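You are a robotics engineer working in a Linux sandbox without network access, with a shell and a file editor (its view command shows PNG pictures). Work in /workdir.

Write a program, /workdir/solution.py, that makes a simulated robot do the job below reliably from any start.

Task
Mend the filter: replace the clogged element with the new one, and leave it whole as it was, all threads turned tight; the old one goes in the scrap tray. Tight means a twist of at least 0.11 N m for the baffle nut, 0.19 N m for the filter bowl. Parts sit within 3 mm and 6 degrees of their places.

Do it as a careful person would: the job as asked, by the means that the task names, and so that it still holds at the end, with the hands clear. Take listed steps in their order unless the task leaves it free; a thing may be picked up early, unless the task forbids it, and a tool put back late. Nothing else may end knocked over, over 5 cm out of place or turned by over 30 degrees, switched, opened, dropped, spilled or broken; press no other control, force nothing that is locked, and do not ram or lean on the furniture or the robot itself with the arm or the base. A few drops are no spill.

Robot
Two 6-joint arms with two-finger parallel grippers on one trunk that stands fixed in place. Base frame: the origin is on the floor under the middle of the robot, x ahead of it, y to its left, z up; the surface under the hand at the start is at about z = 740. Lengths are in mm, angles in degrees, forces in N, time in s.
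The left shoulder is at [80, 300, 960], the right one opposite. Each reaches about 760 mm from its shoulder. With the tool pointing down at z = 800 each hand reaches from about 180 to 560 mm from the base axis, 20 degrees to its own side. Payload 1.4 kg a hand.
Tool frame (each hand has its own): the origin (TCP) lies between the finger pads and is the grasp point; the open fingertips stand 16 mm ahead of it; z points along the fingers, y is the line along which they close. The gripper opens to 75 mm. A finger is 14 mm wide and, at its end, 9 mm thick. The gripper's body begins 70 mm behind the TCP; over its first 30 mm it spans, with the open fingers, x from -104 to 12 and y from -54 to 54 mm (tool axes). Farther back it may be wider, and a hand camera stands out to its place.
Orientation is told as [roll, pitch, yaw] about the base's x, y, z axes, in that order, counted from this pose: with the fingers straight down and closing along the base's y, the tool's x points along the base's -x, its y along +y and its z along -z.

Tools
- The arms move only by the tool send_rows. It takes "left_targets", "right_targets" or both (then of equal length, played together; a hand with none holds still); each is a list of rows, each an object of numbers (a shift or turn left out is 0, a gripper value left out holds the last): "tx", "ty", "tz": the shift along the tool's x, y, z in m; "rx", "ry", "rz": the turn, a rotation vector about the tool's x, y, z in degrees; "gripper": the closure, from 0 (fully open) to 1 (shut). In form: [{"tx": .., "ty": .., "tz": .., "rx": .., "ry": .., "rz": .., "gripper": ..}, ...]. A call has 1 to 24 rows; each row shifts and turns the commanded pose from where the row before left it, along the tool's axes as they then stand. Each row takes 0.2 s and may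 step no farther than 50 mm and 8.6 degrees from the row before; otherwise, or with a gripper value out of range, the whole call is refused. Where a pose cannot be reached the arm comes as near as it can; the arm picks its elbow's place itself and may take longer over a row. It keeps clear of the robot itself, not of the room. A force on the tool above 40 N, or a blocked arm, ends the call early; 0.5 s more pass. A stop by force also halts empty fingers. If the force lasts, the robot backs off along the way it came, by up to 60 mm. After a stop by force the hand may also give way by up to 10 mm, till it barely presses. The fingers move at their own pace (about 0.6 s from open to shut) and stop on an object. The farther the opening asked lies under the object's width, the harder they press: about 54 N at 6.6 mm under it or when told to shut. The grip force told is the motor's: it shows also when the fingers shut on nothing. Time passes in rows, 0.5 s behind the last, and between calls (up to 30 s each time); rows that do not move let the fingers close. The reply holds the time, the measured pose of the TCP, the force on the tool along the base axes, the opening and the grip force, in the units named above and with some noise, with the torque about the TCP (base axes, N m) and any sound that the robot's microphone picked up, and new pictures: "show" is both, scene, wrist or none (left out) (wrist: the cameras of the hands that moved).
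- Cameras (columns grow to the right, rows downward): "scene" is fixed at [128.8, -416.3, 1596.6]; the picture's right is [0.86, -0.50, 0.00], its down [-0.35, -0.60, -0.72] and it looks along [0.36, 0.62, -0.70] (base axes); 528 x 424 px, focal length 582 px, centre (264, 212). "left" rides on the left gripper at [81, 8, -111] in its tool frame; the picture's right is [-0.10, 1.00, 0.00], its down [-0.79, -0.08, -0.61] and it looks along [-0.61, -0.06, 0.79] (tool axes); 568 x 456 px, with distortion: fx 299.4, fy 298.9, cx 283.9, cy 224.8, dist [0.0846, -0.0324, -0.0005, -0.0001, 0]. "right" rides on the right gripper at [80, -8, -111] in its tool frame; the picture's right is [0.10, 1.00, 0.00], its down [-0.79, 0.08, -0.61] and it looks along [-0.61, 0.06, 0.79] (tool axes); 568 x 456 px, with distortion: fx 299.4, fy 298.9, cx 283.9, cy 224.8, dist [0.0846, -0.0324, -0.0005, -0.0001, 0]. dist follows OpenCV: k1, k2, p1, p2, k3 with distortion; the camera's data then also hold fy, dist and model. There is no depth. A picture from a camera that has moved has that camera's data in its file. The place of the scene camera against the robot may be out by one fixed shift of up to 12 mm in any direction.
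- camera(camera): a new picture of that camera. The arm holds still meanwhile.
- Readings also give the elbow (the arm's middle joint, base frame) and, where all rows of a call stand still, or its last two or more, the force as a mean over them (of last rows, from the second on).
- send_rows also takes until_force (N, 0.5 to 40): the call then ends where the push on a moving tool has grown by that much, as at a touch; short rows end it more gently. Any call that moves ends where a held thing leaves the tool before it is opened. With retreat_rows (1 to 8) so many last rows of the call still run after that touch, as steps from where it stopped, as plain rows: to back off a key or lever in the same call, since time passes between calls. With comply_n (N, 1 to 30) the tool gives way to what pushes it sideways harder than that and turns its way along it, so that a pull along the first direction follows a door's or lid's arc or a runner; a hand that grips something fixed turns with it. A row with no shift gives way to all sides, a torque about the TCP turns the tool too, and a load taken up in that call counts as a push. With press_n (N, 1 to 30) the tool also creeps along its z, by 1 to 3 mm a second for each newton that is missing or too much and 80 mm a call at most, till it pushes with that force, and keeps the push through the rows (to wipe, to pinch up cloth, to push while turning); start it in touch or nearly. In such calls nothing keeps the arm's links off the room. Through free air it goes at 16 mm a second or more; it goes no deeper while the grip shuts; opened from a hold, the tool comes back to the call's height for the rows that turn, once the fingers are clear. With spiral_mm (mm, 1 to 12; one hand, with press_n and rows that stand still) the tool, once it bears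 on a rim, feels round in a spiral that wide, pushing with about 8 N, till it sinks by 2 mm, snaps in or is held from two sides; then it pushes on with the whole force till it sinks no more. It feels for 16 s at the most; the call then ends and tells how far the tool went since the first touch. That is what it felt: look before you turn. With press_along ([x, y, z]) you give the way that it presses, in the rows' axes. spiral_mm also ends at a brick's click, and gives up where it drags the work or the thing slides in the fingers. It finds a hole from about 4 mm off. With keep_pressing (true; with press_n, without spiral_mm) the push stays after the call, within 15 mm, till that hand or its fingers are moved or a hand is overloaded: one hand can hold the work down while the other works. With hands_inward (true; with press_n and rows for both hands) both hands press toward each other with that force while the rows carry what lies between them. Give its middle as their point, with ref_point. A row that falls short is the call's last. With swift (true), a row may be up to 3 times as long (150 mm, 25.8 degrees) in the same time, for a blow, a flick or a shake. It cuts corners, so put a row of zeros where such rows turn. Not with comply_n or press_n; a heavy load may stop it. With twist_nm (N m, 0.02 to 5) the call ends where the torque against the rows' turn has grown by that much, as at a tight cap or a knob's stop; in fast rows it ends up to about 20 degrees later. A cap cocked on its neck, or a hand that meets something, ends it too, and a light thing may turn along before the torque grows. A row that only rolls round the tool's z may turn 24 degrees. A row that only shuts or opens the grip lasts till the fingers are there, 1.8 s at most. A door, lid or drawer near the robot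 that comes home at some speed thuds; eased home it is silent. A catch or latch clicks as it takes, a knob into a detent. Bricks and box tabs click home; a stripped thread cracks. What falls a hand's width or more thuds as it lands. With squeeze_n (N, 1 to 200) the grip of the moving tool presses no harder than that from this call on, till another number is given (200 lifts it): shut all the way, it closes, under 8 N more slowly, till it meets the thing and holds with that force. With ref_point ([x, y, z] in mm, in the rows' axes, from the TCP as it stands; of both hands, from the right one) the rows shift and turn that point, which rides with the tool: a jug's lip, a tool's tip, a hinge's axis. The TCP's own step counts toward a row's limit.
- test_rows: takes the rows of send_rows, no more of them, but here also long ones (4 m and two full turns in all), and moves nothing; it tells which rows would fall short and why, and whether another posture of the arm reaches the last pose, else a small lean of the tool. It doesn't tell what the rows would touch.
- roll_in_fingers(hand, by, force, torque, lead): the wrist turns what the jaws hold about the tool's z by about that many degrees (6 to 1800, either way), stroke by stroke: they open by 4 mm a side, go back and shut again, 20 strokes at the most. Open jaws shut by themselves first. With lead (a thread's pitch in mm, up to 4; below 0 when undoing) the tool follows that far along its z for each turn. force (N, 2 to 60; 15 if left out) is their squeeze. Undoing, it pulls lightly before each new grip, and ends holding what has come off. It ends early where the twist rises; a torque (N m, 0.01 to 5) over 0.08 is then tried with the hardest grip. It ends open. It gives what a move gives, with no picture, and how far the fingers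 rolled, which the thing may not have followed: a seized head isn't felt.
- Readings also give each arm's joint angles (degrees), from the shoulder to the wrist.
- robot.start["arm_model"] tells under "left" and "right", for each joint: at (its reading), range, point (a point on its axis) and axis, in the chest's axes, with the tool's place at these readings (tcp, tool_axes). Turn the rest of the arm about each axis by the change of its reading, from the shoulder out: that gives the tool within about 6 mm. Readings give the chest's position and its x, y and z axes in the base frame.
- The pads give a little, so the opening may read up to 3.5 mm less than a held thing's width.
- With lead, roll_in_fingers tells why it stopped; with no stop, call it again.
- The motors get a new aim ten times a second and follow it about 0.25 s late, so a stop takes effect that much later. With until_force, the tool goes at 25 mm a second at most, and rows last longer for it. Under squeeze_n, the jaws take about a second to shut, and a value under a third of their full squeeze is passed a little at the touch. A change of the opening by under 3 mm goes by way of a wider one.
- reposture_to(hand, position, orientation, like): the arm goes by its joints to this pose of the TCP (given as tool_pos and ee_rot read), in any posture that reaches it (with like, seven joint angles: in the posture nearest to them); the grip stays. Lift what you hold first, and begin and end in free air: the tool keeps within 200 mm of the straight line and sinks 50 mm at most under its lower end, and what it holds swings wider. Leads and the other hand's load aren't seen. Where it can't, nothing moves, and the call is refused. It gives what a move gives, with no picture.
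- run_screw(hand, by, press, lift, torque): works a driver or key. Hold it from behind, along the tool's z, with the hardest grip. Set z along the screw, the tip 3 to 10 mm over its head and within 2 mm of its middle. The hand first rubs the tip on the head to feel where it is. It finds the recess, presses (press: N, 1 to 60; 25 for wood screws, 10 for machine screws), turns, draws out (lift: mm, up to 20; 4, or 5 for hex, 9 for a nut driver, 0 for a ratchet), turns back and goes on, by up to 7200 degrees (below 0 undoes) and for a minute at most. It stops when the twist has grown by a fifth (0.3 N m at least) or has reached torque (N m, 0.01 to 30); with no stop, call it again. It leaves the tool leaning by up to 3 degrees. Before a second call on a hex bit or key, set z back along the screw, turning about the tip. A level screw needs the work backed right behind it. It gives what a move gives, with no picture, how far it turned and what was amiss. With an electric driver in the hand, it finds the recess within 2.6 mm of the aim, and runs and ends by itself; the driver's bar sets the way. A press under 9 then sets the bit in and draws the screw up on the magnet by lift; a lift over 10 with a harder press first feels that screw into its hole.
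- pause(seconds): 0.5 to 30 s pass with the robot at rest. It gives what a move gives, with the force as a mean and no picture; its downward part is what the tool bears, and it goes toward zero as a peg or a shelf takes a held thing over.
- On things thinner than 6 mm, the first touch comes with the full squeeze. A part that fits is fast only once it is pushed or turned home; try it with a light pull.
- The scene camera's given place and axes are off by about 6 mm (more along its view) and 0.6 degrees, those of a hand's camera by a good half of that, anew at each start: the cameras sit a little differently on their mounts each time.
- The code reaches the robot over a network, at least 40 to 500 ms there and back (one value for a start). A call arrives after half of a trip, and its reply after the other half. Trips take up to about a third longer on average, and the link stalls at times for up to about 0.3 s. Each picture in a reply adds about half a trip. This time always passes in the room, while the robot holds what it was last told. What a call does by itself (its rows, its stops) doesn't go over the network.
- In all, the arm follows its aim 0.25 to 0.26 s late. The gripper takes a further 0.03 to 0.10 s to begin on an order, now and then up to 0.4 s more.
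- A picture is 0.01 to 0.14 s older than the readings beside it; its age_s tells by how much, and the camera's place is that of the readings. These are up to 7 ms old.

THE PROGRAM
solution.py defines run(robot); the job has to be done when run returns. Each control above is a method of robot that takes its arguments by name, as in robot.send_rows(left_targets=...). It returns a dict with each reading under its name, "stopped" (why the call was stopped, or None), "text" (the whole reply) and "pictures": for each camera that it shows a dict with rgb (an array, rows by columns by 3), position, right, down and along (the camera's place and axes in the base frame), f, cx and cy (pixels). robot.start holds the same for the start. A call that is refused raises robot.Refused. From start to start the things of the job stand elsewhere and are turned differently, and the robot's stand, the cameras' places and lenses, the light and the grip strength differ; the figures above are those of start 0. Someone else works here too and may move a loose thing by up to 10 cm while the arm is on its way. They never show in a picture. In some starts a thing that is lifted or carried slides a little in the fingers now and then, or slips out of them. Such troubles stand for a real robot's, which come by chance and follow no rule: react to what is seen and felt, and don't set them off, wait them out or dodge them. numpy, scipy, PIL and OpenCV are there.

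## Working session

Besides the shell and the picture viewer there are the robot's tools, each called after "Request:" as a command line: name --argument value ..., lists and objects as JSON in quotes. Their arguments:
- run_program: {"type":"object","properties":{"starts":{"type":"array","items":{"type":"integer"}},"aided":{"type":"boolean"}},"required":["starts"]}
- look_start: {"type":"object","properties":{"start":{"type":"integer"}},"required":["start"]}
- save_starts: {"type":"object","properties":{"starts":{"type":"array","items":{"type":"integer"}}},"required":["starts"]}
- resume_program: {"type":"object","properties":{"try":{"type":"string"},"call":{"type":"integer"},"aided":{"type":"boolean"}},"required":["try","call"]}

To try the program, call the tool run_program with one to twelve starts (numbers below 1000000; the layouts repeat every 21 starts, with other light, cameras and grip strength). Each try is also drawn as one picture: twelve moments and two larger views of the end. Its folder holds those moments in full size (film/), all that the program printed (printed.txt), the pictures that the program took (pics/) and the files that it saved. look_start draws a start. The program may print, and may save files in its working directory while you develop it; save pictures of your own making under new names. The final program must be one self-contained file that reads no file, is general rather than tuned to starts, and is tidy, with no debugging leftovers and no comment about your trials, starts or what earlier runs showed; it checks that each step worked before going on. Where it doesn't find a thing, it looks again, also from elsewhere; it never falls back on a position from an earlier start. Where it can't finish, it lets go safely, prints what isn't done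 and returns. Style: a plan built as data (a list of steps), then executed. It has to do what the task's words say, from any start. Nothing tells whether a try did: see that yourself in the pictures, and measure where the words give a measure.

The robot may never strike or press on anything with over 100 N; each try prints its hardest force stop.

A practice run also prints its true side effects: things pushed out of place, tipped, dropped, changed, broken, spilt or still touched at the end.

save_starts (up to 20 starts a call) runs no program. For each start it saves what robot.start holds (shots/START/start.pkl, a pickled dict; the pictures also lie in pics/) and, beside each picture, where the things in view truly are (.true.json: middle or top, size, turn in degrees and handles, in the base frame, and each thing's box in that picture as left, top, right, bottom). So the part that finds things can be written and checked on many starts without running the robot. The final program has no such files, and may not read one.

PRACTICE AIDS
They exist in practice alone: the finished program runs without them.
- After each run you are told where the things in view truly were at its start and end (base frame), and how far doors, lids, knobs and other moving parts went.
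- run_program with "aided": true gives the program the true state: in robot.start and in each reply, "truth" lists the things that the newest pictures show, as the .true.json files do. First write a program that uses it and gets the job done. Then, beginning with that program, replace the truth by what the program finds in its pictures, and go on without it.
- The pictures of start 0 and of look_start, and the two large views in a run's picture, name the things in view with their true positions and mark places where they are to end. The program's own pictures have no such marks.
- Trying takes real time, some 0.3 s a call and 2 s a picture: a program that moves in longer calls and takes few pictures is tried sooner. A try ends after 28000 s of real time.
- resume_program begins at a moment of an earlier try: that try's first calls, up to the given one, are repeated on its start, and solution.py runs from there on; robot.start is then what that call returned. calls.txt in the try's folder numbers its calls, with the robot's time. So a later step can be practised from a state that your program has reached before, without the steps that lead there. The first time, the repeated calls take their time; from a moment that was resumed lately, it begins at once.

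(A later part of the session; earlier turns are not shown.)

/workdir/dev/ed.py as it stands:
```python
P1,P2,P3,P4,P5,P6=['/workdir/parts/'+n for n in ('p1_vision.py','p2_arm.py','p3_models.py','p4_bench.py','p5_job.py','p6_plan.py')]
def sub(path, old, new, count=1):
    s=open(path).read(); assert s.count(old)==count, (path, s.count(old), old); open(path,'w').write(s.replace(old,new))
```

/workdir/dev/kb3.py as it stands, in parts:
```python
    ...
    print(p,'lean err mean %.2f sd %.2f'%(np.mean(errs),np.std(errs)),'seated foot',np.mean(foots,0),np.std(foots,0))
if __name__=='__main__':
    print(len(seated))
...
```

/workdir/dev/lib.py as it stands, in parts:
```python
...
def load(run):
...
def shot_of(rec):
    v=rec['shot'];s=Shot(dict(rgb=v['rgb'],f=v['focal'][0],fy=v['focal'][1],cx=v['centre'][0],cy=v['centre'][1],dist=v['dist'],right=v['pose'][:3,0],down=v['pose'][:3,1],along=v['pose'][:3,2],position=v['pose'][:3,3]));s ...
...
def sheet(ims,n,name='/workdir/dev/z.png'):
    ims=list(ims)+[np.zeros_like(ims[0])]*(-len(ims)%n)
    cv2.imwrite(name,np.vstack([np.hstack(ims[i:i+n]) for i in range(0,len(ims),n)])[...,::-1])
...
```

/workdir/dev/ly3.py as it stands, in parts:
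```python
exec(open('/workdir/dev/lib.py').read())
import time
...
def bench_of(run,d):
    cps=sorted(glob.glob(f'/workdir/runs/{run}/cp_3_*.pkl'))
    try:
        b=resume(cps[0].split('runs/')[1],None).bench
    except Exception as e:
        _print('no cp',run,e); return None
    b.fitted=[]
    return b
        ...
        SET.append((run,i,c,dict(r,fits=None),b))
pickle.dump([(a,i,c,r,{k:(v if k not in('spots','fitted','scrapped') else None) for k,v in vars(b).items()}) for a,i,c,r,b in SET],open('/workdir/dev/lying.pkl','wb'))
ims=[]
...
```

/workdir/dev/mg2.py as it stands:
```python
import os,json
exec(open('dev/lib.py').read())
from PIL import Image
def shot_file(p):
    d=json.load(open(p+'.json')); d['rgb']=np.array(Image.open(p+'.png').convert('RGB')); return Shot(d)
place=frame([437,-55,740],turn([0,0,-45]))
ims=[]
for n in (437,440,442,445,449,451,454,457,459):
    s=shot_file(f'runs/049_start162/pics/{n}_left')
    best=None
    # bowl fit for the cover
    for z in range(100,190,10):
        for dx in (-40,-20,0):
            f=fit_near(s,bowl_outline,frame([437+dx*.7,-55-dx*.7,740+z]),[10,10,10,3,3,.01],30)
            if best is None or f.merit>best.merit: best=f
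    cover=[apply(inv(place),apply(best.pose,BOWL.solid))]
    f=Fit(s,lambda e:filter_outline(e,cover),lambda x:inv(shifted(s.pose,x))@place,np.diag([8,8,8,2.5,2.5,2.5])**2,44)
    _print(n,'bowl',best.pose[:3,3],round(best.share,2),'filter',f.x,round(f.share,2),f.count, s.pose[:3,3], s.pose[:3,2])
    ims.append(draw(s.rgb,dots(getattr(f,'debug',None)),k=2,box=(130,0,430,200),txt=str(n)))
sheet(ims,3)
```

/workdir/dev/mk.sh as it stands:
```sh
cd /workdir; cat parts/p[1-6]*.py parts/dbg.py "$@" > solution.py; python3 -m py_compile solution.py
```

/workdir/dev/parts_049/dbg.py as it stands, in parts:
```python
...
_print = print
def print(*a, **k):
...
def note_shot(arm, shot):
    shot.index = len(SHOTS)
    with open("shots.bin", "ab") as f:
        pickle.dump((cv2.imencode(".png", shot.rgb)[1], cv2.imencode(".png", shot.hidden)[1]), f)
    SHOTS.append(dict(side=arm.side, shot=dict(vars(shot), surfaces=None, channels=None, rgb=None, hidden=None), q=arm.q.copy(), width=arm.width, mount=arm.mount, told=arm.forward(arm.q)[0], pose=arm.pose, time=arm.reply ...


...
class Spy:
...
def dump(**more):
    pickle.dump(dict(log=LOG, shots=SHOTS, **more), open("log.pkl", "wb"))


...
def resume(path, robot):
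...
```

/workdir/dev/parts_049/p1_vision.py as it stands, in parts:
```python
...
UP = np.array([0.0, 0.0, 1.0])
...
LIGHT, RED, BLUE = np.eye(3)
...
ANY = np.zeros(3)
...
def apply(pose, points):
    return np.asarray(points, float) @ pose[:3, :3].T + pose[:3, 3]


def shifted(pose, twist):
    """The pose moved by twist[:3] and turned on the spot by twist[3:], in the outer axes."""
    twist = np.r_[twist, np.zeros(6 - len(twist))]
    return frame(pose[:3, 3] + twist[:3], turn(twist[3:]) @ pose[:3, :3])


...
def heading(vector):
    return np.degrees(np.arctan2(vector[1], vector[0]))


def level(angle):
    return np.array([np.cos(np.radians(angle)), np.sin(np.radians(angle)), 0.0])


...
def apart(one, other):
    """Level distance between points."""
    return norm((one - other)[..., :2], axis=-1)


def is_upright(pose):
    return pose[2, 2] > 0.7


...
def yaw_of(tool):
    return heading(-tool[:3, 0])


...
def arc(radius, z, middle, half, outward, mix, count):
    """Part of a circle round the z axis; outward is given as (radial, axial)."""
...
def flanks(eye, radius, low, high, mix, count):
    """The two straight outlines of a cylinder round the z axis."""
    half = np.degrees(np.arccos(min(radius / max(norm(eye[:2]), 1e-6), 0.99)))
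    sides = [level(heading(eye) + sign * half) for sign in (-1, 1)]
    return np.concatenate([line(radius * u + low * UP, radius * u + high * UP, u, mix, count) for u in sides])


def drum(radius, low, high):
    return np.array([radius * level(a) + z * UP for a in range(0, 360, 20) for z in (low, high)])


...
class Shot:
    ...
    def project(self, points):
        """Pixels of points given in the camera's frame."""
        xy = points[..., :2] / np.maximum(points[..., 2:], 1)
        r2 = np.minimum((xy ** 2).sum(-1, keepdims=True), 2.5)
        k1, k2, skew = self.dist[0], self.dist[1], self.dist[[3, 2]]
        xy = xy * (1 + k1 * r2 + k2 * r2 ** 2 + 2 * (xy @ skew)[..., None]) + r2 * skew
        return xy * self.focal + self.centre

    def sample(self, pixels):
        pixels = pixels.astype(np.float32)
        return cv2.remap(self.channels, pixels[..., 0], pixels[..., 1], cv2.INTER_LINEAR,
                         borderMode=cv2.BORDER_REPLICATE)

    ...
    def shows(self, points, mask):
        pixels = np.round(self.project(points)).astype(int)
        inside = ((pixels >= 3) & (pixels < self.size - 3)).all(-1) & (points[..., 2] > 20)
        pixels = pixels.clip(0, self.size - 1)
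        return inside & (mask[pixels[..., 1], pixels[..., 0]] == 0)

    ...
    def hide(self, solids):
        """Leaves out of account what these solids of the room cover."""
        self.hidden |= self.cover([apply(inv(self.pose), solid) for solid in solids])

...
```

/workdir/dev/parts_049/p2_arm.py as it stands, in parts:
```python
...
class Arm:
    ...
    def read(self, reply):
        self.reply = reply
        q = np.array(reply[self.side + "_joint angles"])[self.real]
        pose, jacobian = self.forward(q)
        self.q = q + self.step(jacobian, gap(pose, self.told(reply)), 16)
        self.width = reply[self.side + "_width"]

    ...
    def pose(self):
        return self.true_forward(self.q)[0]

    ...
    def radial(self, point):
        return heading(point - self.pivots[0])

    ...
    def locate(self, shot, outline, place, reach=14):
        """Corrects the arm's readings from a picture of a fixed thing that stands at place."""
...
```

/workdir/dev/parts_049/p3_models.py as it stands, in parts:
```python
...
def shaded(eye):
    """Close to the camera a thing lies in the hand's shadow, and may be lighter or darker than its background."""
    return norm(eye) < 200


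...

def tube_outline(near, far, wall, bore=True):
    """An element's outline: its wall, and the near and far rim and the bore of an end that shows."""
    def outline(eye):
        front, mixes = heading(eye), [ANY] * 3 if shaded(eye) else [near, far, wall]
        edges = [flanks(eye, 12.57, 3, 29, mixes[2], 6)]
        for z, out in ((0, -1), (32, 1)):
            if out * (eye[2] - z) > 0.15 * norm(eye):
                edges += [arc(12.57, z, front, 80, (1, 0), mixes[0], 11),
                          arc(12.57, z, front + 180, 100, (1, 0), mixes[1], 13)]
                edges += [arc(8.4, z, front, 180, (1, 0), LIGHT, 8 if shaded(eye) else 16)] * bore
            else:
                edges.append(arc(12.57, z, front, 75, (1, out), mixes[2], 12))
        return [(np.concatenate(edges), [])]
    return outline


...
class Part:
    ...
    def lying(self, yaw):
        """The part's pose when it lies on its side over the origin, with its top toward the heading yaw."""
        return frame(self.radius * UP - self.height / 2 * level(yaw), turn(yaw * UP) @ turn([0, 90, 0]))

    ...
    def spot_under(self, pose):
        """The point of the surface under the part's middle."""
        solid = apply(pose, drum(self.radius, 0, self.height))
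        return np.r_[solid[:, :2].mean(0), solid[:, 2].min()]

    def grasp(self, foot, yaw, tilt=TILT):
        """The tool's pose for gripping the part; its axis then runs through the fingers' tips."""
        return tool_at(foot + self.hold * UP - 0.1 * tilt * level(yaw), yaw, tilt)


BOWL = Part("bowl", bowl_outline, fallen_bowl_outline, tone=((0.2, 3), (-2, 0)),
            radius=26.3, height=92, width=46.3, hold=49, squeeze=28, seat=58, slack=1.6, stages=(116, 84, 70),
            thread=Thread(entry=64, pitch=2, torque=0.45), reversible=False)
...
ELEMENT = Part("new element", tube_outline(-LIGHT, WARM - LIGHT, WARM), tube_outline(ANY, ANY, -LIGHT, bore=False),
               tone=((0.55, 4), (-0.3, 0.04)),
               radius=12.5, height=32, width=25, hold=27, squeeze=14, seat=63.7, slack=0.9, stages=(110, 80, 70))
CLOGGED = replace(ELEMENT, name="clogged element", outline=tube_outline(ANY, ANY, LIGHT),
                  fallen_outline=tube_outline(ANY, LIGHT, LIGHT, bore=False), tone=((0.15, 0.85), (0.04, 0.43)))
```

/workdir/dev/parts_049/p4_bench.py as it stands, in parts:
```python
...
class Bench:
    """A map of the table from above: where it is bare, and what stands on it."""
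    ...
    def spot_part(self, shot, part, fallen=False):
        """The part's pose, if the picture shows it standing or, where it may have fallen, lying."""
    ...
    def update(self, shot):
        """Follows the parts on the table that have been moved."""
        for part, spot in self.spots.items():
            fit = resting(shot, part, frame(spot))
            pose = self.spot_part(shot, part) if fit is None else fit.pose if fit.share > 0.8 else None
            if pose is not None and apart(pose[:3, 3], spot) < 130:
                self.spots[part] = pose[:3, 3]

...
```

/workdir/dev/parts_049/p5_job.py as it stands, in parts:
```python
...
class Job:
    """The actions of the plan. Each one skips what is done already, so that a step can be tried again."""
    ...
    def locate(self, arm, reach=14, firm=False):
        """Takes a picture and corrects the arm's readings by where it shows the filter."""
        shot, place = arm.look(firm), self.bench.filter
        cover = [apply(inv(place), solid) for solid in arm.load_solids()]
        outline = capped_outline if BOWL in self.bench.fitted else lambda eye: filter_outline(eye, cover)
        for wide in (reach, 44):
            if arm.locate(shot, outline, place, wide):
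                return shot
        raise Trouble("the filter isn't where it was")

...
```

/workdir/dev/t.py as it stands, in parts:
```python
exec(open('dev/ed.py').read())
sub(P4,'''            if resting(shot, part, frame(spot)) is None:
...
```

View /workdir/dev/z.png

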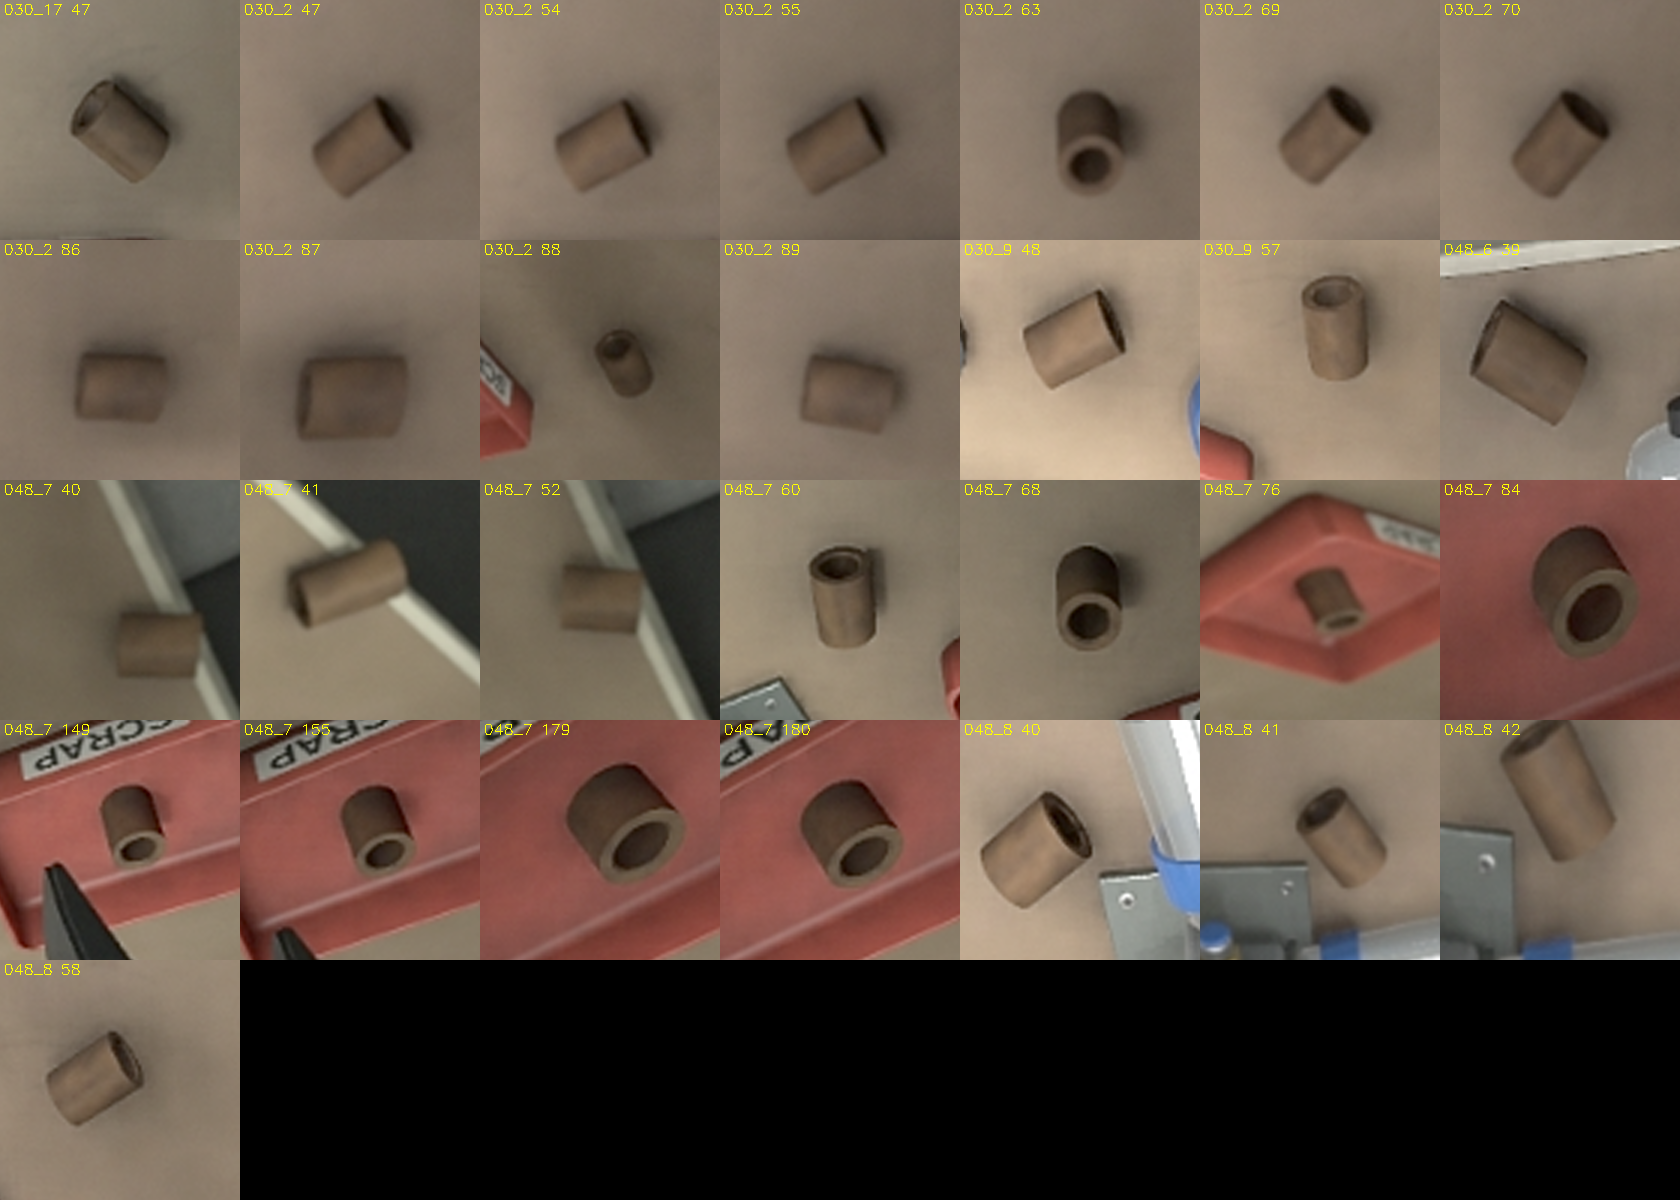

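```bash
cd /workdir && cat > dev/ly4.py <<'E'
exec(open('/workdir/dev/lib.py').read())
import time
note_fit=lambda *a:None
SET=pickle.load(open('/workdir/dev/lying.pkl','rb'))
def bench(v):
    b=Bench(); vars(b).update({k:x for k,x in v.items() if x is not None}); b.fitted=[]; return b
def tube2(near, far, wall, bore=True, edge=0.15):
    def outline(eye):
        front, mixes = heading(eye), [ANY] * 3 if shaded(eye) else [near, far, wall]
        edges = [flanks(eye, 12.57, 3, 29, mixes[2], 6)]
        for z, out in ((0, -1), (32, 1)):
            if out * (eye[2] - z) > edge * norm(eye):
                edges += [arc(12.57, z, front, 80, (1, 0), mixes[0], 11),
                          arc(12.57, z, front + 180, 100, (1, 0), mixes[1], 13)]
                edges += [arc(8.4, z, front, 180, (1, 0), LIGHT, 8 if shaded(eye) else 16)] * bore
            else:
                edges.append(arc(12.57, z, front, 75, (1, out), mixes[2], 12))
        return [(np.concatenate(edges), [])]
    return outline
V={'cur':CLOGGED,
   'any':replace(CLOGGED,fallen_outline=tube2(ANY,ANY,ANY,False)),
   'e05':replace(CLOGGED,fallen_outline=tube2(ANY,LIGHT,LIGHT,False,0.03)),
   }
if __name__=='__main__':
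  for run,i,c,r,v in SET:
    sh=shot_of(r);b=bench(v);sh.hide([apply(b.filter,drum(32,0,160))]);o=[]
    for k,part in V.items():
        t=time.time();p=b.spot_part(sh,part,True)
        o.append(f'{k}: '+('--          ' if p is None else f'{apart(part.spot_under(p),c):4.0f} {"up " if is_upright(p) else "lie"}    ')+f'{time.time()-t:.1f}s')
    _print(run,i,*o,flush=True)
E
python3 dev/ly4.py
```

```text
030_start17 47 cur:    4 lie    5.6s any:    4 lie    5.5s e05:    4 lie    5.4s
030_start2 47 cur:   12 lie    5.4s any:   12 lie    5.6s e05:   12 lie    5.2s
030_start2 54 cur:   12 lie    5.2s any:   12 lie    5.6s e05:   12 lie    5.5s
030_start2 55 cur:   12 lie    5.9s any:   12 lie    5.7s e05:   12 lie    5.6s
030_start2 63 cur:   13 up     1.2s any:   13 up     1.2s e05:   13 up     1.1s
030_start2 69 cur:   11 lie    5.3s any:   10 lie    5.7s e05:   11 lie    5.5s
030_start2 70 cur:   12 lie    5.8s any:   12 lie    5.5s e05:   12 lie    5.0s
030_start2 86 cur: --          5.2s any: --          5.3s e05: --          4.9s
030_start2 87 cur: --          5.2s any: --          5.4s e05:   13 lie    5.4s
030_start2 88 cur:   13 lie    5.0s any: --          5.2s e05:   13 lie    6.4s
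030_start2 89 cur: --          6.9s any: --          6.1s e05: --          5.4s
030_start9 48 cur:    9 lie    5.4s any:    9 lie    7.6s e05:    9 lie    5.2s
030_start9 57 cur:   16 lie    6.2s any: --          4.9s e05:   16 lie    5.2s
048_start6 39 cur: --          4.7s any: --          5.6s e05:   12 lie    5.0s
048_start7 40 cur: --          5.2s any: --          5.2s e05: --          4.2s
048_start7 41 cur: --          4.0s any: --          4.1s e05: --          4.1s
048_start7 52 cur:    1 lie    4.2s any:    1 lie    4.1s e05:    1 lie    4.1s
048_start7 60 cur:    1 lie    4.3s any:    1 lie    3.6s e05:    1 lie    2.8s
048_start7 68 cur:    2 up     0.6s any:    2 up     0.6s e05:    2 up     0.6s
048_start7 76 cur:    7 lie    4.6s any:   10 up     4.7s e05:    7 lie    4.6s
048_start7 84 cur:    7 up     1.0s any:    7 up     1.0s e05:    7 up     1.0s
048_start7 149 cur:    5 up     1.0s any:    5 up     0.7s e05:    5 up     0.6s
048_start7 155 cur:    7 up     0.6s any:    7 up     0.6s e05:    7 up     0.6s
048_start7 179 cur:    8 up     0.6s any:    8 up     0.7s e05:    8 up     0.9s
048_start7 180 cur:    4 up     0.9s any:    4 up     0.9s e05:    4 up     0.9s
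048_start8 40 cur:   18 lie    4.3s any:   18 lie    4.2s e05:   18 lie    3.1s
048_start8 41 cur:    7 lie    3.0s any:    8 lie    4.0s e05:    7 lie    4.0s
048_start8 42 cur:   15 lie    2.9s any:   15 lie    2.9s e05:   15 lie    3.2s
048_start8 58 cur:   12 lie    2.9s any: --          3.8s e05:   12 lie    3.0s
```

```bash
cd /workdir && cat > dev/ly5.py <<'E'
__name__='x'
exec(open('/workdir/dev/ly4.py').read())
import random
random.seed(1)
E2=replace(ELEMENT,fallen_outline=tube2(ANY,ANY,-LIGHT,False,0.03))
mode=sys.argv[1]
for p in sorted(glob.glob('/workdir/runs/0*/shots.bin')):
    run=p.split('/')[-2]
    if run<'028' or (mode=='neg' and run[:3] not in('046','048')): continue
    try:
        d=pickle.load(open(p.replace('shots.bin','log.pkl'),'rb'))
        def lying(r): return [t for t in r['truth'] or [] if t['name']=='element' and 'centre' in t and 60<t['tilt']<120 and 740<t['centre'][2]<770]
        if mode=='pos' and not any(lying(r) for r in d['shots']): continue
        d=load(run); b=resume(sorted(glob.glob(f'/workdir/runs/{run}/cp_3_*.pkl'))[0].split('runs/')[1],None).bench
    except Exception as e: continue
    b.fitted=[]; b.spots={}; seen=[]
    high=[i for i,r in enumerate(d['shots']) if r['pose'][2,3]-740>220 and r['width']>40 and i>2 and r['truth']]
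    if mode=='neg': high=random.sample(high,min(2,len(high)))
    for i in high:
        r=d['shots'][i]; sh=shot_of(r); sh.hide([apply(b.filter,drum(32,0,160))])
        if mode=='pos':
            T=lying(r)
            if not T: continue
            c=np.array(T[0]['centre'],float)
            if not sh.shows(apply(inv(sh.pose),c+drum(14,-10,10)),sh.hidden).all(): continue
            if any(apart(c,c2)<3 and norm(q-sh.pose[:3,3])<15 for c2,q in seen): continue
            seen.append((c,sh.pose[:3,3]))
            o=[b.spot_part(sh,part,True) for part in (ELEMENT,E2)]
            _print(run,i,['--' if q is None else f'{apart(ELEMENT.spot_under(q),c):.0f} {is_upright(q)}' for q in o],flush=True)
        else:
            o=[]
            for part,name in ((E2,'element'),(V['e05'],'clogged element')):
                q=b.spot_part(sh,part,True); T=[t for t in r['truth'] if t['name']==name and 'centre' in t]
                o.append('--' if q is None else 'ok' if T and apart(part.spot_under(q),np.array(T[0]['centre']))<25 else f'FALSE {q[:3,3].round()} {is_upright(q)} old:{b.spot_part(sh,ELEMENT if part is E2 else CLOGGED,True) is not None}')
            _print(run,i,o,flush=True)
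E
(timeout 560 python3 dev/ly5.py pos > /tmp/pos.txt 2>&1 &  timeout 560 python3 dev/ly5.py neg > /tmp/neg.txt 2>&1; wait); cat /tmp/pos.txt; cat /tmp/neg.txt
```

```text
029_start1 12 ['3 False', '3 False']
029_start1 13 ['6 False', '6 False']
029_start1 14 ['11 False', '11 False']
029_start1 15 ['6 False', '6 False']
029_start1 16 ['10 False', '10 False']
029_start1 35 ['3 False', '3 False']
029_start1 36 ['6 False', '6 False']
029_start1 44 ['6 False', '6 False']
029_start1 45 ['3 False', '3 False']
029_start1 46 ['5 False', '5 False']
029_start1 48 ['1 False', '1 False']
029_start1 50 ['--', '4 False']
029_start1 54 ['1 False', '1 False']
029_start1 74 ['5 False', '5 False']
029_start5 12 ['14 False', '14 False']
029_start5 27 ['9 False', '9 False']
029_start5 30 ['14 False', '16 False']
029_start5 31 ['10 False', '10 False']
029_start5 41 ['1 False', '1 False']
029_start5 55 ['2 False', '2 False']
029_start5 57 ['6 False', '6 False']
029_start5 58 ['--', '2 False']
029_start5 59 ['7 False', '7 False']
029_start5 89 ['6 False', '6 False']
029_start5 97 ['6 False', '6 False']
029_start5 98 ['5 False', '5 False']
029_start5 99 ['7 False', '7 False']
029_start5 100 ['3 False', '3 False']
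029_start5 101 ['2 False', '2 False']
030_start7 12 ['9 False', '12 False']
030_start7 45 ['4 False', '4 False']
030_start7 46 ['5 False', '5 False']
030_start8 12 ['9 False', '9 False']
030_start8 27 ['12 False', '12 False']
030_start8 49 ['17 False', '17 False']
037_start66 32 ['5 False', '5 False']
037_start66 33 ['4 False', '4 False']
037_start67 12 ['3 False', '3 False']
037_start67 21 ['6 False', '9 False']
037_start67 42 ['4 False', '4 False']
037_start67 43 ['4 False', '--']
037_start67 44 ['7 False', '7 False']
037_start67 58 ['4 False', '4 False']
037_start67 67 ['4 False', '7 False']
037_start72 13 ['3 False', '3 False']
037_start72 22 ['4 False', '4 False']
037_start72 36 ['8 False', '8 False']
037_start72 45 ['7 False', '7 False']
037_start72 66 ['7 False', '7 False']
039_start66 13 ['7 False', '7 False']
039_start66 48 ['7 False', '7 False']
039_start66 49 ['10 False', '10 False']
046_start112 5 ['ok', '--']
046_start112 52 ['--', 'ok']
046_start117 4 ['ok', '--']
046_start117 42 ['ok', '--']
046_start151 3 ['ok', '--']
046_start151 38 ['ok', '--']
046_start153 38 ['ok', '--']
046_start153 71 ['--', 'ok']
046_start154 76 ['--', '--']
046_start154 38 ['ok', 'FALSE [517. 318. 742.] True old:True']
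046_start155 4 ['--', '--']
046_start155 3 ['--', '--']
046_start156 75 ['--', 'ok']
046_start156 3 ['ok', '--']
046_start157 46 ['ok', 'ok']
046_start157 82 ['--', 'ok']
046_start158 39 ['ok', '--']
046_start158 3 ['FALSE [ 320. -122.  743.] True old:True', '--']
046_start159 74 ['--', 'ok']
046_start159 38 ['ok', '--']
046_start160 38 ['ok', 'ok']
046_start160 74 ['--', 'ok']
046_start161 72 ['--', 'ok']
046_start161 4 ['ok', '--']
048_start0 112 ['--', '--']
048_start0 29 ['ok', '--']
048_start10 93 ['--', '--']
048_start10 53 ['FALSE [ 475. -417.  755.] False old:False', '--']
048_start13 16 ['ok', '--']
048_start13 5 ['ok', '--']
048_start2 4 ['ok', '--']
048_start2 78 ['ok', '--']
048_start3 69 ['ok', '--']
048_start3 3 ['--', '--']
048_start5 16 ['--', '--']
048_start5 4 ['ok', '--']
048_start6 62 ['ok', '--']
048_start6 83 ['ok', '--']
048_start7 4 ['ok', '--']
048_start7 46 ['ok', '--']
048_start8 145 ['--', 'ok']
048_start8 153 ['--', 'ok']
048_start9 69 ['--', '--']
048_start9 46 ['--', '--']
```

```bash
cd /workdir && cat > dev/ly6.py <<'E'
exec(open('/workdir/dev/lib.py').read())
ims=[]
for run,i,c in (('046_start154',38,[517,318,755]),('046_start158',3,[320,-122,755]),('048_start10',53,[475,-417,755])):
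    d=load(run);r=d['shots'][i];sh=shot_of(r);p=sh.project(apply(inv(sh.pose),[c]))
    _print([(t['name'],t.get('centre')) for t in r['truth']])
    im=sh.rgb.copy();cv2.circle(im,tuple(p[0].astype(int)),28,(0,255,0),1);ims.append(im)
sheet(ims,3)
E
python3 dev/ly6.py
```

```text
[('element', [448.0, -176.0, 756.0]), ('baffle nut', [389.0, 110.0, 746.0]), ('filter bowl', [378.0, -43.0, 786.0]), ('clogged element', [530.0, 275.0, 760.0]), ('scrap tray', None), ('scrap tray', [528.0, 270.0, 757.0])]
[('element', [319.0, -92.0, 756.0]), ('baffle nut', [437.0, -55.0, 842.0]), ('filter bowl', [437.0, -55.0, 844.0]), ('clogged element', [437.0, -55.0, 820.0]), ('scrap tray', None), ('scrap tray', [600.0, 65.0, 757.0]), ('light sensor', [115.0, -595.0, 761.0]), ('feed cylinder', [-24.0, -517.0, 754.0]), ('leaflet', [639.0, -252.0, 873.0]), ('light sensor', [69.0, -641.0, 761.0]), ('pusher', [-6.0, -626.0, 752.0])]
[('element', [509.0, -205.0, 756.0]), ('baffle nut', [391.0, 112.0, 756.0]), ('filter bowl', [298.0, 29.0, 765.0]), ('clogged element', [512.0, 509.0, 13.0]), ('scrap tray', None), ('scrap tray', [600.0, 65.0, 757.0])]
```

View /workdir/dev/z.png

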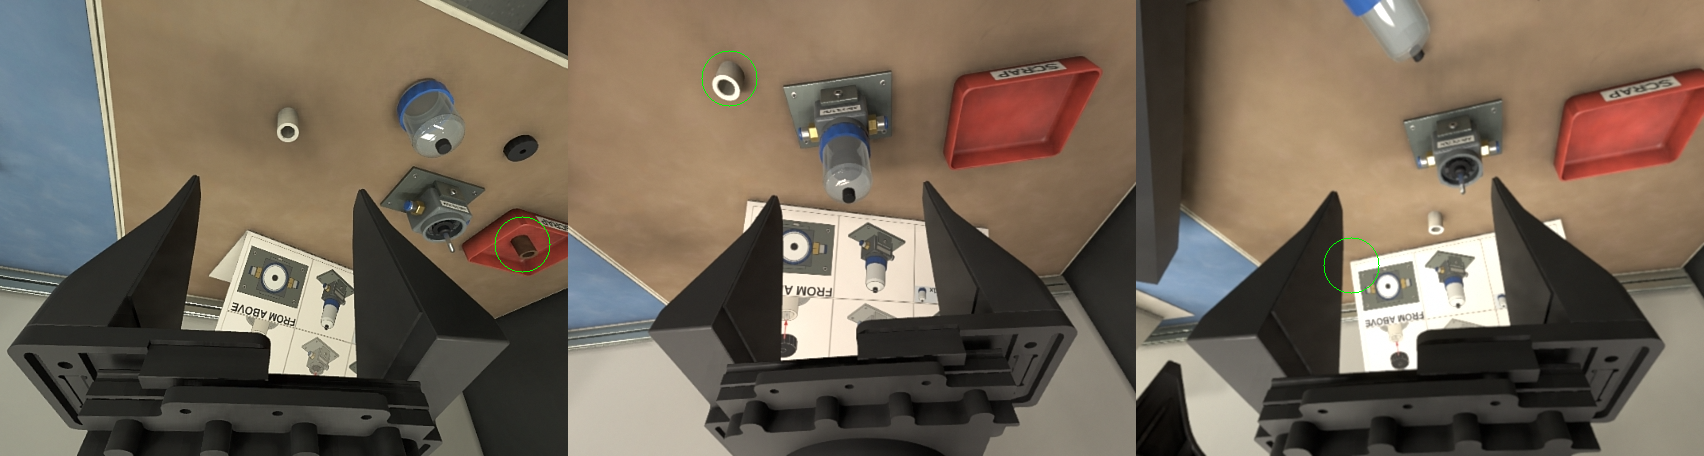

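```bash
cd /workdir && python3 - <<'E'
exec(open('dev/ed.py').read())
sub(P3,'''def tube_outline(near, far, wall, bore=True):
    """An element's outline: its wall, and the near and far rim and the bore of an end that shows."""
''','''def tube_outline(near, far, wall, bore=True, glance=0.15):
    """An element's outline: its wall, and the near and far rim and the bore of an end that shows.

    An end shows where the sine of the angle at which it is seen is more than glance.
    """
''')
sub(P3,"> 0.15 * norm(eye):\n                edges +=","> glance * norm(eye):\n                edges +=")
sub(P3,'''outline=tube_outline(ANY, ANY, LIGHT),
                  fallen_outline=tube_outline(ANY, LIGHT, LIGHT, bore=False), tone=((0.15, 0.85), (0.04, 0.43)))''',
'''tone=((0.15, 0.85), (0.04, 0.43)),
                  outline=tube_outline(ANY, ANY, LIGHT),
                  fallen_outline=tube_outline(ANY, LIGHT, LIGHT, bore=False, glance=0.03))''')
sub(P5,'''        """Takes a picture and corrects the arm's readings by where it shows the filter."""
''','''        """Takes a picture and corrects the arm's readings by where it shows the filter.

        Where the hand is so high that the socket leaves the picture, the last correction may stand.
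        """
''')
sub(P5,'''        for wide in (reach, 44):
            if arm.locate(shot, outline, place, wide):
                return shot
''','''        in_view = shot.shows(apply(inv(shot.pose), self.axis + 67 * UP - 27 * level(yaw_of(arm.pose))), shot.hidden)
        if arm.locate(shot, outline, place, reach) or not in_view or arm.locate(shot, outline, place, 44):
            return shot
''')
E
cat > dev/steep.py <<'E'


real_run = run
_grasps = Job.standing_grasps
RNG = np.random.default_rng()
STEEP = RNG.uniform(37, 43), RNG.uniform(0, 8)


def steep_grasps(self, part, spot):
    options = _grasps(self, part, spot)
    if part is BOWL:
        print("The steep grasp", STEEP)
        options += [(-30 + 0.05 * abs(swing), self.worker, shifted(part.grasp(spot, self.worker.radial(spot) + swing, STEEP[0]), STEEP[1] * UP))
                    for swing in range(-90, 91, 15)]
    return options


Job.standing_grasps = steep_grasps


def run(robot):
    try:
        real_run(Spy(robot))
    finally:
        dump()
E
cat >> dev/mg2.py <<'E'
for n in (437,440,442,445,449,451,454,457,459):
    s=shot_file(f'runs/049_start162/pics/{n}_left')
    p=apply(inv(s.pose),place[:3,3]+67*UP-27*level(heading(s.pose[:3,2])))
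    _print(n,s.shows(p,s.hidden),s.project(p))
E
python3 dev/mg2.py | tail -9; sh dev/mk.sh dev/steep.py
```

```text
437 True [276.09  70.01]
440 True [262.81   9.34]
442 False [256.3   -8.13]
445 False [257.58  -7.46]
449 True [259.09   6.41]
451 False [261.05  -2.64]
454 True [271.06  63.96]
457 True [262.78  10.36]
459 False [257.23  -0.61]
```

Request:
run_program --starts '[162,164,167,168,169,171]' --aided true

```text
start 162: the program ran to its end; ended at 1106 s after 441 calls; force stops 0; side effects: none; picture: runs/050_start162/film.png
truly, at the start (base frame, mm): element middle [321.0, -110.0, 756.0], turned -51.0 degrees; baffle nut middle [437.0, -55.0, 842.0], turned -135.0 degrees; filter bowl middle [437.0, -55.0, 844.0], turned -135.0 degrees; clogged element middle [437.0, -55.0, 820.0], turned -135.0 degrees; scrap tray top [600.0, 65.0, 744.0], turned -135.0 degrees; leaflet middle [676.0, -250.0, 873.0], turned -145.0 degrees; scrap tray middle [600.0, 65.0, 757.0], turned -135.0 degrees
truly, at the end (base frame, mm): element middle [436.0, -55.0, 820.0], turned -40.0 degrees; baffle nut middle [437.0, -55.0, 842.0], turned -167.0 degrees; filter bowl middle [437.0, -55.0, 844.0], turned -110.0 degrees; clogged element middle [603.0, 56.0, 760.0], turned -86.0 degrees; scrap tray top [600.0, 65.0, 744.0], turned -135.0 degrees
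Trouble at 'screw the baffle nut on': the baffle nut has been moved.
The steep grasp (39.40346070254835, 2.4048263151315448)
Trouble at 'screw the bowl on': the left arm stopped: stopped in row 6 (left hand): the held thing left the tool; the commanded pose is now the measured one.
The filter is mended.

start 164: the program ran to its end; ended at 994 s after 419 calls; force stops 0; side effects: none; picture: runs/050_start164/film.png
truly, at the start (base frame, mm): element middle [401.0, 47.0, 756.0], turned -3.0 degrees; baffle nut middle [498.0, 70.0, 842.0], turned -90.0 degrees; filter bowl middle [498.0, 70.0, 844.0], turned -90.0 degrees; clogged element middle [498.0, 70.0, 820.0], turned -90.0 degrees; scrap tray top [528.0, 270.0, 744.0], turned -90.0 degrees; scrap tray middle [528.0, 270.0, 757.0], turned -90.0 degrees; feed cylinder middle [498.0, -583.0, 754.0], turned -90.0 degrees; light sensor middle [652.0, -605.0, 761.0], turned -90.0 degrees; pusher middle [588.0, -647.0, 752.0], turned -90.0 degrees; leaflet middle [777.0, 83.0, 873.0], turned -87.0 degrees
truly, at the end (base frame, mm): element middle [499.0, 70.0, 820.0], turned 90.0 degrees; baffle nut middle [498.0, 70.0, 842.0], turned -128.0 degrees; filter bowl middle [498.0, 70.0, 844.0], turned -61.0 degrees; clogged element middle [532.0, 264.0, 760.0], turned -97.0 degrees; scrap tray top [528.0, 270.0, 744.0], turned -90.0 degrees; scrap tray middle [528.0, 270.0, 757.0], turned -90.0 degrees; feed cylinder middle [498.0, -583.0, 754.0], turned -90.0 degrees
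Trouble at 'fit the new element': the new element has been moved.
The steep grasp (39.899125651171666, 2.818415430895147)
The filter is mended.

start 167: the program ran to its end; ended at 1034 s after 422 calls; force stops 0; side effects: none; picture: runs/050_start167/film.png
truly, at the start (base frame, mm): element middle [494.0, -188.0, 756.0], turned 7.0 degrees; baffle nut middle [498.0, 20.0, 842.0], turned -90.0 degrees; filter bowl middle [498.0, 20.0, 844.0], turned -90.0 degrees; clogged element middle [498.0, 20.0, 820.0], turned -90.0 degrees; scrap tray top [528.0, 220.0, 744.0], turned -90.0 degrees; scrap tray middle [528.0, 220.0, 757.0], turned -90.0 degrees; feed cylinder middle [498.0, -633.0, 754.0], turned -90.0 degrees; light sensor middle [652.0, -590.0, 761.0], turned -90.0 degrees; leaflet middle [796.0, -105.0, 873.0], turned -75.0 degrees
truly, at the end (base frame, mm): element middle [498.0, 20.0, 820.0], turned 3.0 degrees; baffle nut middle [498.0, 20.0, 842.0], turned -118.0 degrees; filter bowl middle [498.0, 20.0, 844.0], turned -59.0 degrees; clogged element middle [534.0, 230.0, 760.0], turned -97.0 degrees; scrap tray top [528.0, 220.0, 744.0], turned -90.0 degrees; scrap tray middle [528.0, 220.0, 757.0], turned -90.0 degrees; feed cylinder middle [498.0, -633.0, 754.0], turned -90.0 degrees
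The steep grasp (42.137587945027704, 0.32723306694890564)
The filter is mended.

start 168: the program ran to its end; ended at 972 s after 397 calls; force stops 0; side effects: none; picture: runs/050_start168/film.png
truly, at the start (base frame, mm): element middle [517.0, 20.0, 756.0], turned -23.0 degrees; baffle nut middle [498.0, 120.0, 842.0], turned -90.0 degrees; filter bowl middle [498.0, 120.0, 844.0], turned -90.0 degrees; clogged element middle [498.0, 120.0, 820.0], turned -90.0 degrees; scrap tray top [528.0, 320.0, 744.0], turned -90.0 degrees; scrap tray middle [528.0, 320.0, 757.0], turned -90.0 degrees; feed cylinder middle [498.0, -533.0, 754.0], turned -90.0 degrees; leaflet middle [718.0, 111.0, 873.0], turned -91.0 degrees; light sensor middle [652.0, -555.0, 761.0], turned -90.0 degrees; pusher middle [588.0, -597.0, 752.0], turned -90.0 degrees
truly, at the end (base frame, mm): element middle [497.0, 120.0, 820.0], turned 23.0 degrees; baffle nut middle [498.0, 120.0, 842.0], turned -117.0 degrees; filter bowl middle [498.0, 120.0, 844.0], turned -59.0 degrees; clogged element middle [528.0, 321.0, 760.0], turned -112.0 degrees; scrap tray top [528.0, 320.0, 744.0], turned -90.0 degrees; scrap tray middle [528.0, 320.0, 757.0], turned -90.0 degrees; feed cylinder middle [498.0, -533.0, 754.0], turned -90.0 degrees
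The steep grasp (37.930085893787925, 4.579720402648702)
The filter is mended.

start 169: the program ran to its end; ended at 1154 s after 460 calls; force stops 0; side effects: none; picture: runs/050_start169/film.png
truly, at the start (base frame, mm): element middle [461.0, 63.0, 756.0], turned -168.0 degrees; baffle nut middle [437.0, -55.0, 842.0], turned -135.0 degrees; filter bowl middle [437.0, -55.0, 844.0], turned -135.0 degrees; clogged element middle [437.0, -55.0, 820.0], turned -135.0 degrees; scrap tray top [600.0, 65.0, 744.0], turned -135.0 degrees; leaflet middle [625.0, -158.0, 873.0], turned -133.0 degrees; scrap tray middle [600.0, 65.0, 757.0], turned -135.0 degrees
truly, at the end (base frame, mm): element middle [436.0, -55.0, 820.0], turned -169.0 degrees; baffle nut middle [437.0, -55.0, 842.0], turned -169.0 degrees; filter bowl middle [437.0, -55.0, 844.0], turned -104.0 degrees; clogged element middle [604.0, 59.0, 760.0], turned -109.0 degrees; scrap tray top [600.0, 65.0, 744.0], turned -135.0 degrees
The steep grasp (41.95937401628687, 0.08843217852541319)
Trouble at 'screw the bowl on': the bowl has shifted in the fingers.
Trouble at 'screw the bowl on': the bowl doesn't stand where it was put.
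The steep grasp (41.95937401628687, 0.08843217852541319)
Trouble at 'screw the bowl on': the bowl has been moved.
The steep grasp (41.95937401628687, 0.08843217852541319)
The filter is mended.

start 171: the program ran to its end; ended at 1034 s after 400 calls; force stops 0; side effects: none; picture: runs/050_start171/film.png
truly, at the start (base frame, mm): element middle [283.0, -1.0, 756.0], turned -79.0 degrees; baffle nut middle [437.0, -55.0, 842.0], turned -135.0 degrees; filter bowl middle [437.0, -55.0, 844.0], turned -135.0 degrees; clogged element middle [437.0, -55.0, 820.0], turned -135.0 degrees; scrap tray top [600.0, 65.0, 744.0], turned -135.0 degrees; leaflet middle [600.0, -344.0, 873.0], turned -143.0 degrees; scrap tray middle [600.0, 65.0, 757.0], turned -135.0 degrees
truly, at the end (base frame, mm): element middle [436.0, -55.0, 820.0], turned -52.0 degrees; baffle nut middle [437.0, -55.0, 842.0], turned -158.0 degrees; filter bowl middle [437.0, -55.0, 844.0], turned -106.0 degrees; clogged element middle [606.0, 67.0, 760.0], turned -144.0 degrees; scrap tray top [600.0, 65.0, 744.0], turned -135.0 degrees; leaflet middle [600.0, -344.0, 873.0], turned -143.0 degrees
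Trouble at 'unscrew the baffle nut': the left arm stopped: stopped in row 6 (left hand): the held thing left the tool; the commanded pose is now the measured one.
The steep grasp (39.73831962865143, 6.723151377010144)
The filter is mended.
```

```bash
cd /workdir && cp dev/final_049.py solution.py; for s in 164 167 168 169 171; do echo "#### $s"; awk '/6_put_on/{f=1} /6_run_down/{f=0} f' runs/050_start$s/debug.txt | grep -E "locate|foot|TRUTH|Trouble|=====" | sed -E 's/baffle nut[^|]*\|//; s/ element [^|]*\|//; s/x=\[[^]]*\]//' | cut -c1-150 | head -13; done; awk '/6_tighten/{f=1} /6_leave/{f=0} f' runs/050_start169/debug.txt | grep -oE "t=[0-9.]+|T=\[[^]]*\]" | paste - - | tail -12
```

```text
#### 164
===== screw the bowl on 6_put_on t = 840.5 wall 02:59:03 cpu 58 MB 171
  fit#83 locate  share=0.99 n=73 merit=0.96
    foot [-62.74  23.02 144.63] lean [0.49 0.68] tilt 36.7
  TRUTH  filter bowl [435.0, 92.0, 930.0] y-60.0 t2 [883.0, 978.0] |
  fit#84 locate  share=0.95 n=40 merit=0.89
    foot [ -8.09   0.1  113.36] lean [ 1.66 -0.16] tilt 36.8
  TRUTH  filter bowl [492.0, 69.0, 898.0] y-61.0 t4 [850.0, 946.0] |
  fit#85 locate  share=0.87 n=26 merit=0.86
    foot [ -0.44  -0.71 114.76] lean [ 0.09 -0.23] tilt 36.8
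  TRUTH  filter bowl [499.0, 69.0, 899.0] y-60.0 t2 [852.0, 947.0] |
  fit#86 locate  share=1.00 n=61 merit=0.95
    foot [-3.02  1.41 81.9 ] lean [ 1.17 -0.13] tilt 37.1
  TRUTH  filter bowl [496.0, 71.0, 867.0] y-60.0 t3 [819.0, 915.0] |
#### 167
===== screw the bowl on 6_put_on t = 873.0 wall 02:59:16 cpu 51 MB 168
  fit#76 locate  share=0.97 n=72 merit=0.93
    foot [-64.94  28.59 144.46] lean [0.81 0.24] tilt 41.0
  TRUTH  filter bowl [432.0, 46.0, 930.0] y-59.0 t2 [883.0, 977.0] |
  fit#77 locate  share=0.97 n=36 merit=0.83
    foot [ -6.13   0.3  112.82] lean [ 0.94 -0.36] tilt 40.8
  TRUTH  filter bowl [493.0, 19.0, 897.0] y-59.0 t2 [850.0, 945.0] |
  fit#78 locate  share=0.94 n=29 merit=0.85
    foot [ -0.36   0.21 113.83] lean [-0.49 -0.47] tilt 40.7
  TRUTH  filter bowl [498.0, 20.0, 898.0] y-58.0 t1 [851.0, 945.0] |
  fit#79 locate  share=0.97 n=59 merit=0.90
    foot [-2.83  0.5  81.65] lean [0.48 0.14] tilt 40.6
  TRUTH  filter bowl [496.0, 20.0, 867.0] y-59.0 t2 [820.0, 914.0] |
#### 168
===== screw the bowl on 6_put_on t = 814.3 wall 02:58:15 cpu 59 MB 168
  fit#75 locate  share=1.00 n=67 merit=0.96
    foot [-62.21  14.4  144.41] lean [0.62 0.08] tilt 35.3
  TRUTH  filter bowl [437.0, 134.0, 930.0] y-59.0 t3 [883.0, 978.0] |
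  fit#76 locate  share=0.91 n=29 merit=0.85
    foot [ -6.1    1.14 114.06] lean [ 1.44 -0.41] tilt 35.3
  TRUTH  filter bowl [494.0, 120.0, 899.0] y-59.0 t4 [851.0, 947.0] |
  fit#77 locate  share=0.89 n=24 merit=0.88
    foot [ -0.24  -1.52 115.9 ] lean [0.25 0.02] tilt 35.3
  TRUTH  filter bowl [500.0, 118.0, 900.0] y-59.0 t2 [852.0, 947.0] |
  fit#78 locate  share=1.00 n=59 merit=0.94
    foot [-3.24  0.29 81.3 ] lean [ 1.28 -0.19] tilt 35.6
  TRUTH  filter bowl [496.0, 120.0, 867.0] y-59.0 t3 [819.0, 914.0] |
#### 169
===== screw the bowl on 6_put_on t = 908.9 wall 02:59:56 cpu 56 MB 174
  fit#78 locate  share=1.00 n=42 merit=0.94
    foot [-58.09  39.1  112.05] lean [ 1.47 -1.97] tilt 41.8
  TRUTH  filter bowl [379.0, -18.0, 897.0] y-113.0 t3 [849.0, 945.0] |
Trouble at 'screw the bowl on': the bowl has shifted in the fingers.
===== screw the bowl on 6_take_off_misfit t = 922.1 wall 03:00:19 cpu 62 MB 174
===== screw the bowl on 6_fetch t = 922.1 wall 03:00:19 cpu 62 MB 174
Trouble at 'screw the bowl on': the bowl doesn't stand where it was put.
===== screw the bowl on 6_take_off_misfit t = 941.7 wall 03:00:45 cpu 63 MB 174
===== screw the bowl on 6_fetch t = 941.7 wall 03:00:45 cpu 63 MB 174
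  fit#83 locate  share=1.00 n=109 merit=0.96
Trouble at 'screw the bowl on': the bowl has been moved.
===== screw the bowl on 6_take_off_misfit t = 961.1 wall 03:01:10 cpu 69 MB 174
#### 171
===== screw the bowl on 6_put_on t = 869.4 wall 02:59:41 cpu 58 MB 173
  fit#74 locate  share=0.97 n=64 merit=0.93
    foot [-56.41  37.91 143.98] lean [ 0.34 -0.45] tilt 38.0
  TRUTH  filter bowl [383.0, -16.0, 930.0] y-105.0 t2 [883.0, 977.0] |
  fit#75 locate  share=0.97 n=29 merit=0.88
    foot [ -6.64   4.38 111.34] lean [ 1.17 -0.94] tilt 38.0
  TRUTH  filter bowl [433.0, -52.0, 896.0] y-105.0 t3 [848.0, 944.0] |
  fit#76 locate  share=1.00 n=21 merit=0.86
    foot [  0.23  -0.95 112.95] lean [-0.33 -0.12] tilt 37.9
  TRUTH  filter bowl [438.0, -57.0, 897.0] y-105.0 t1 [850.0, 944.0] |
  fit#77 locate  share=1.00 n=49 merit=0.93
    foot [-3.6   2.08 78.57] lean [ 1.29 -0.75] tilt 38.2
  TRUTH  filter bowl [435.0, -54.0, 864.0] y-105.0 t3 [816.0, 911.0] |
t=0.97	t=1124.0
T=[0.02, 0.0, 0.02]	t=1126.6
T=[0.04, 0.04, 0.01]	t=1128.5
T=[-0.32, -0.13, 0.08]	t=1130.5
T=[-0.29, -0.12, 0.06]	t=1132.4
T=[-0.2, 0.02, 0.05]	t=1134.4
T=[-0.13, 0.15, 0.08]	t=1136.4
T=[-0.02, 0.12, 0.32]	t=1138.0
T=[0.11, 0.36, 0.33]	t=1139.5
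T=[-0.06, 0.11, 0.38]	t=1141.1
T=[-0.01, 0.22, 0.38]	t=1142.7
T=[0.25, -0.31, 0.83]	
```

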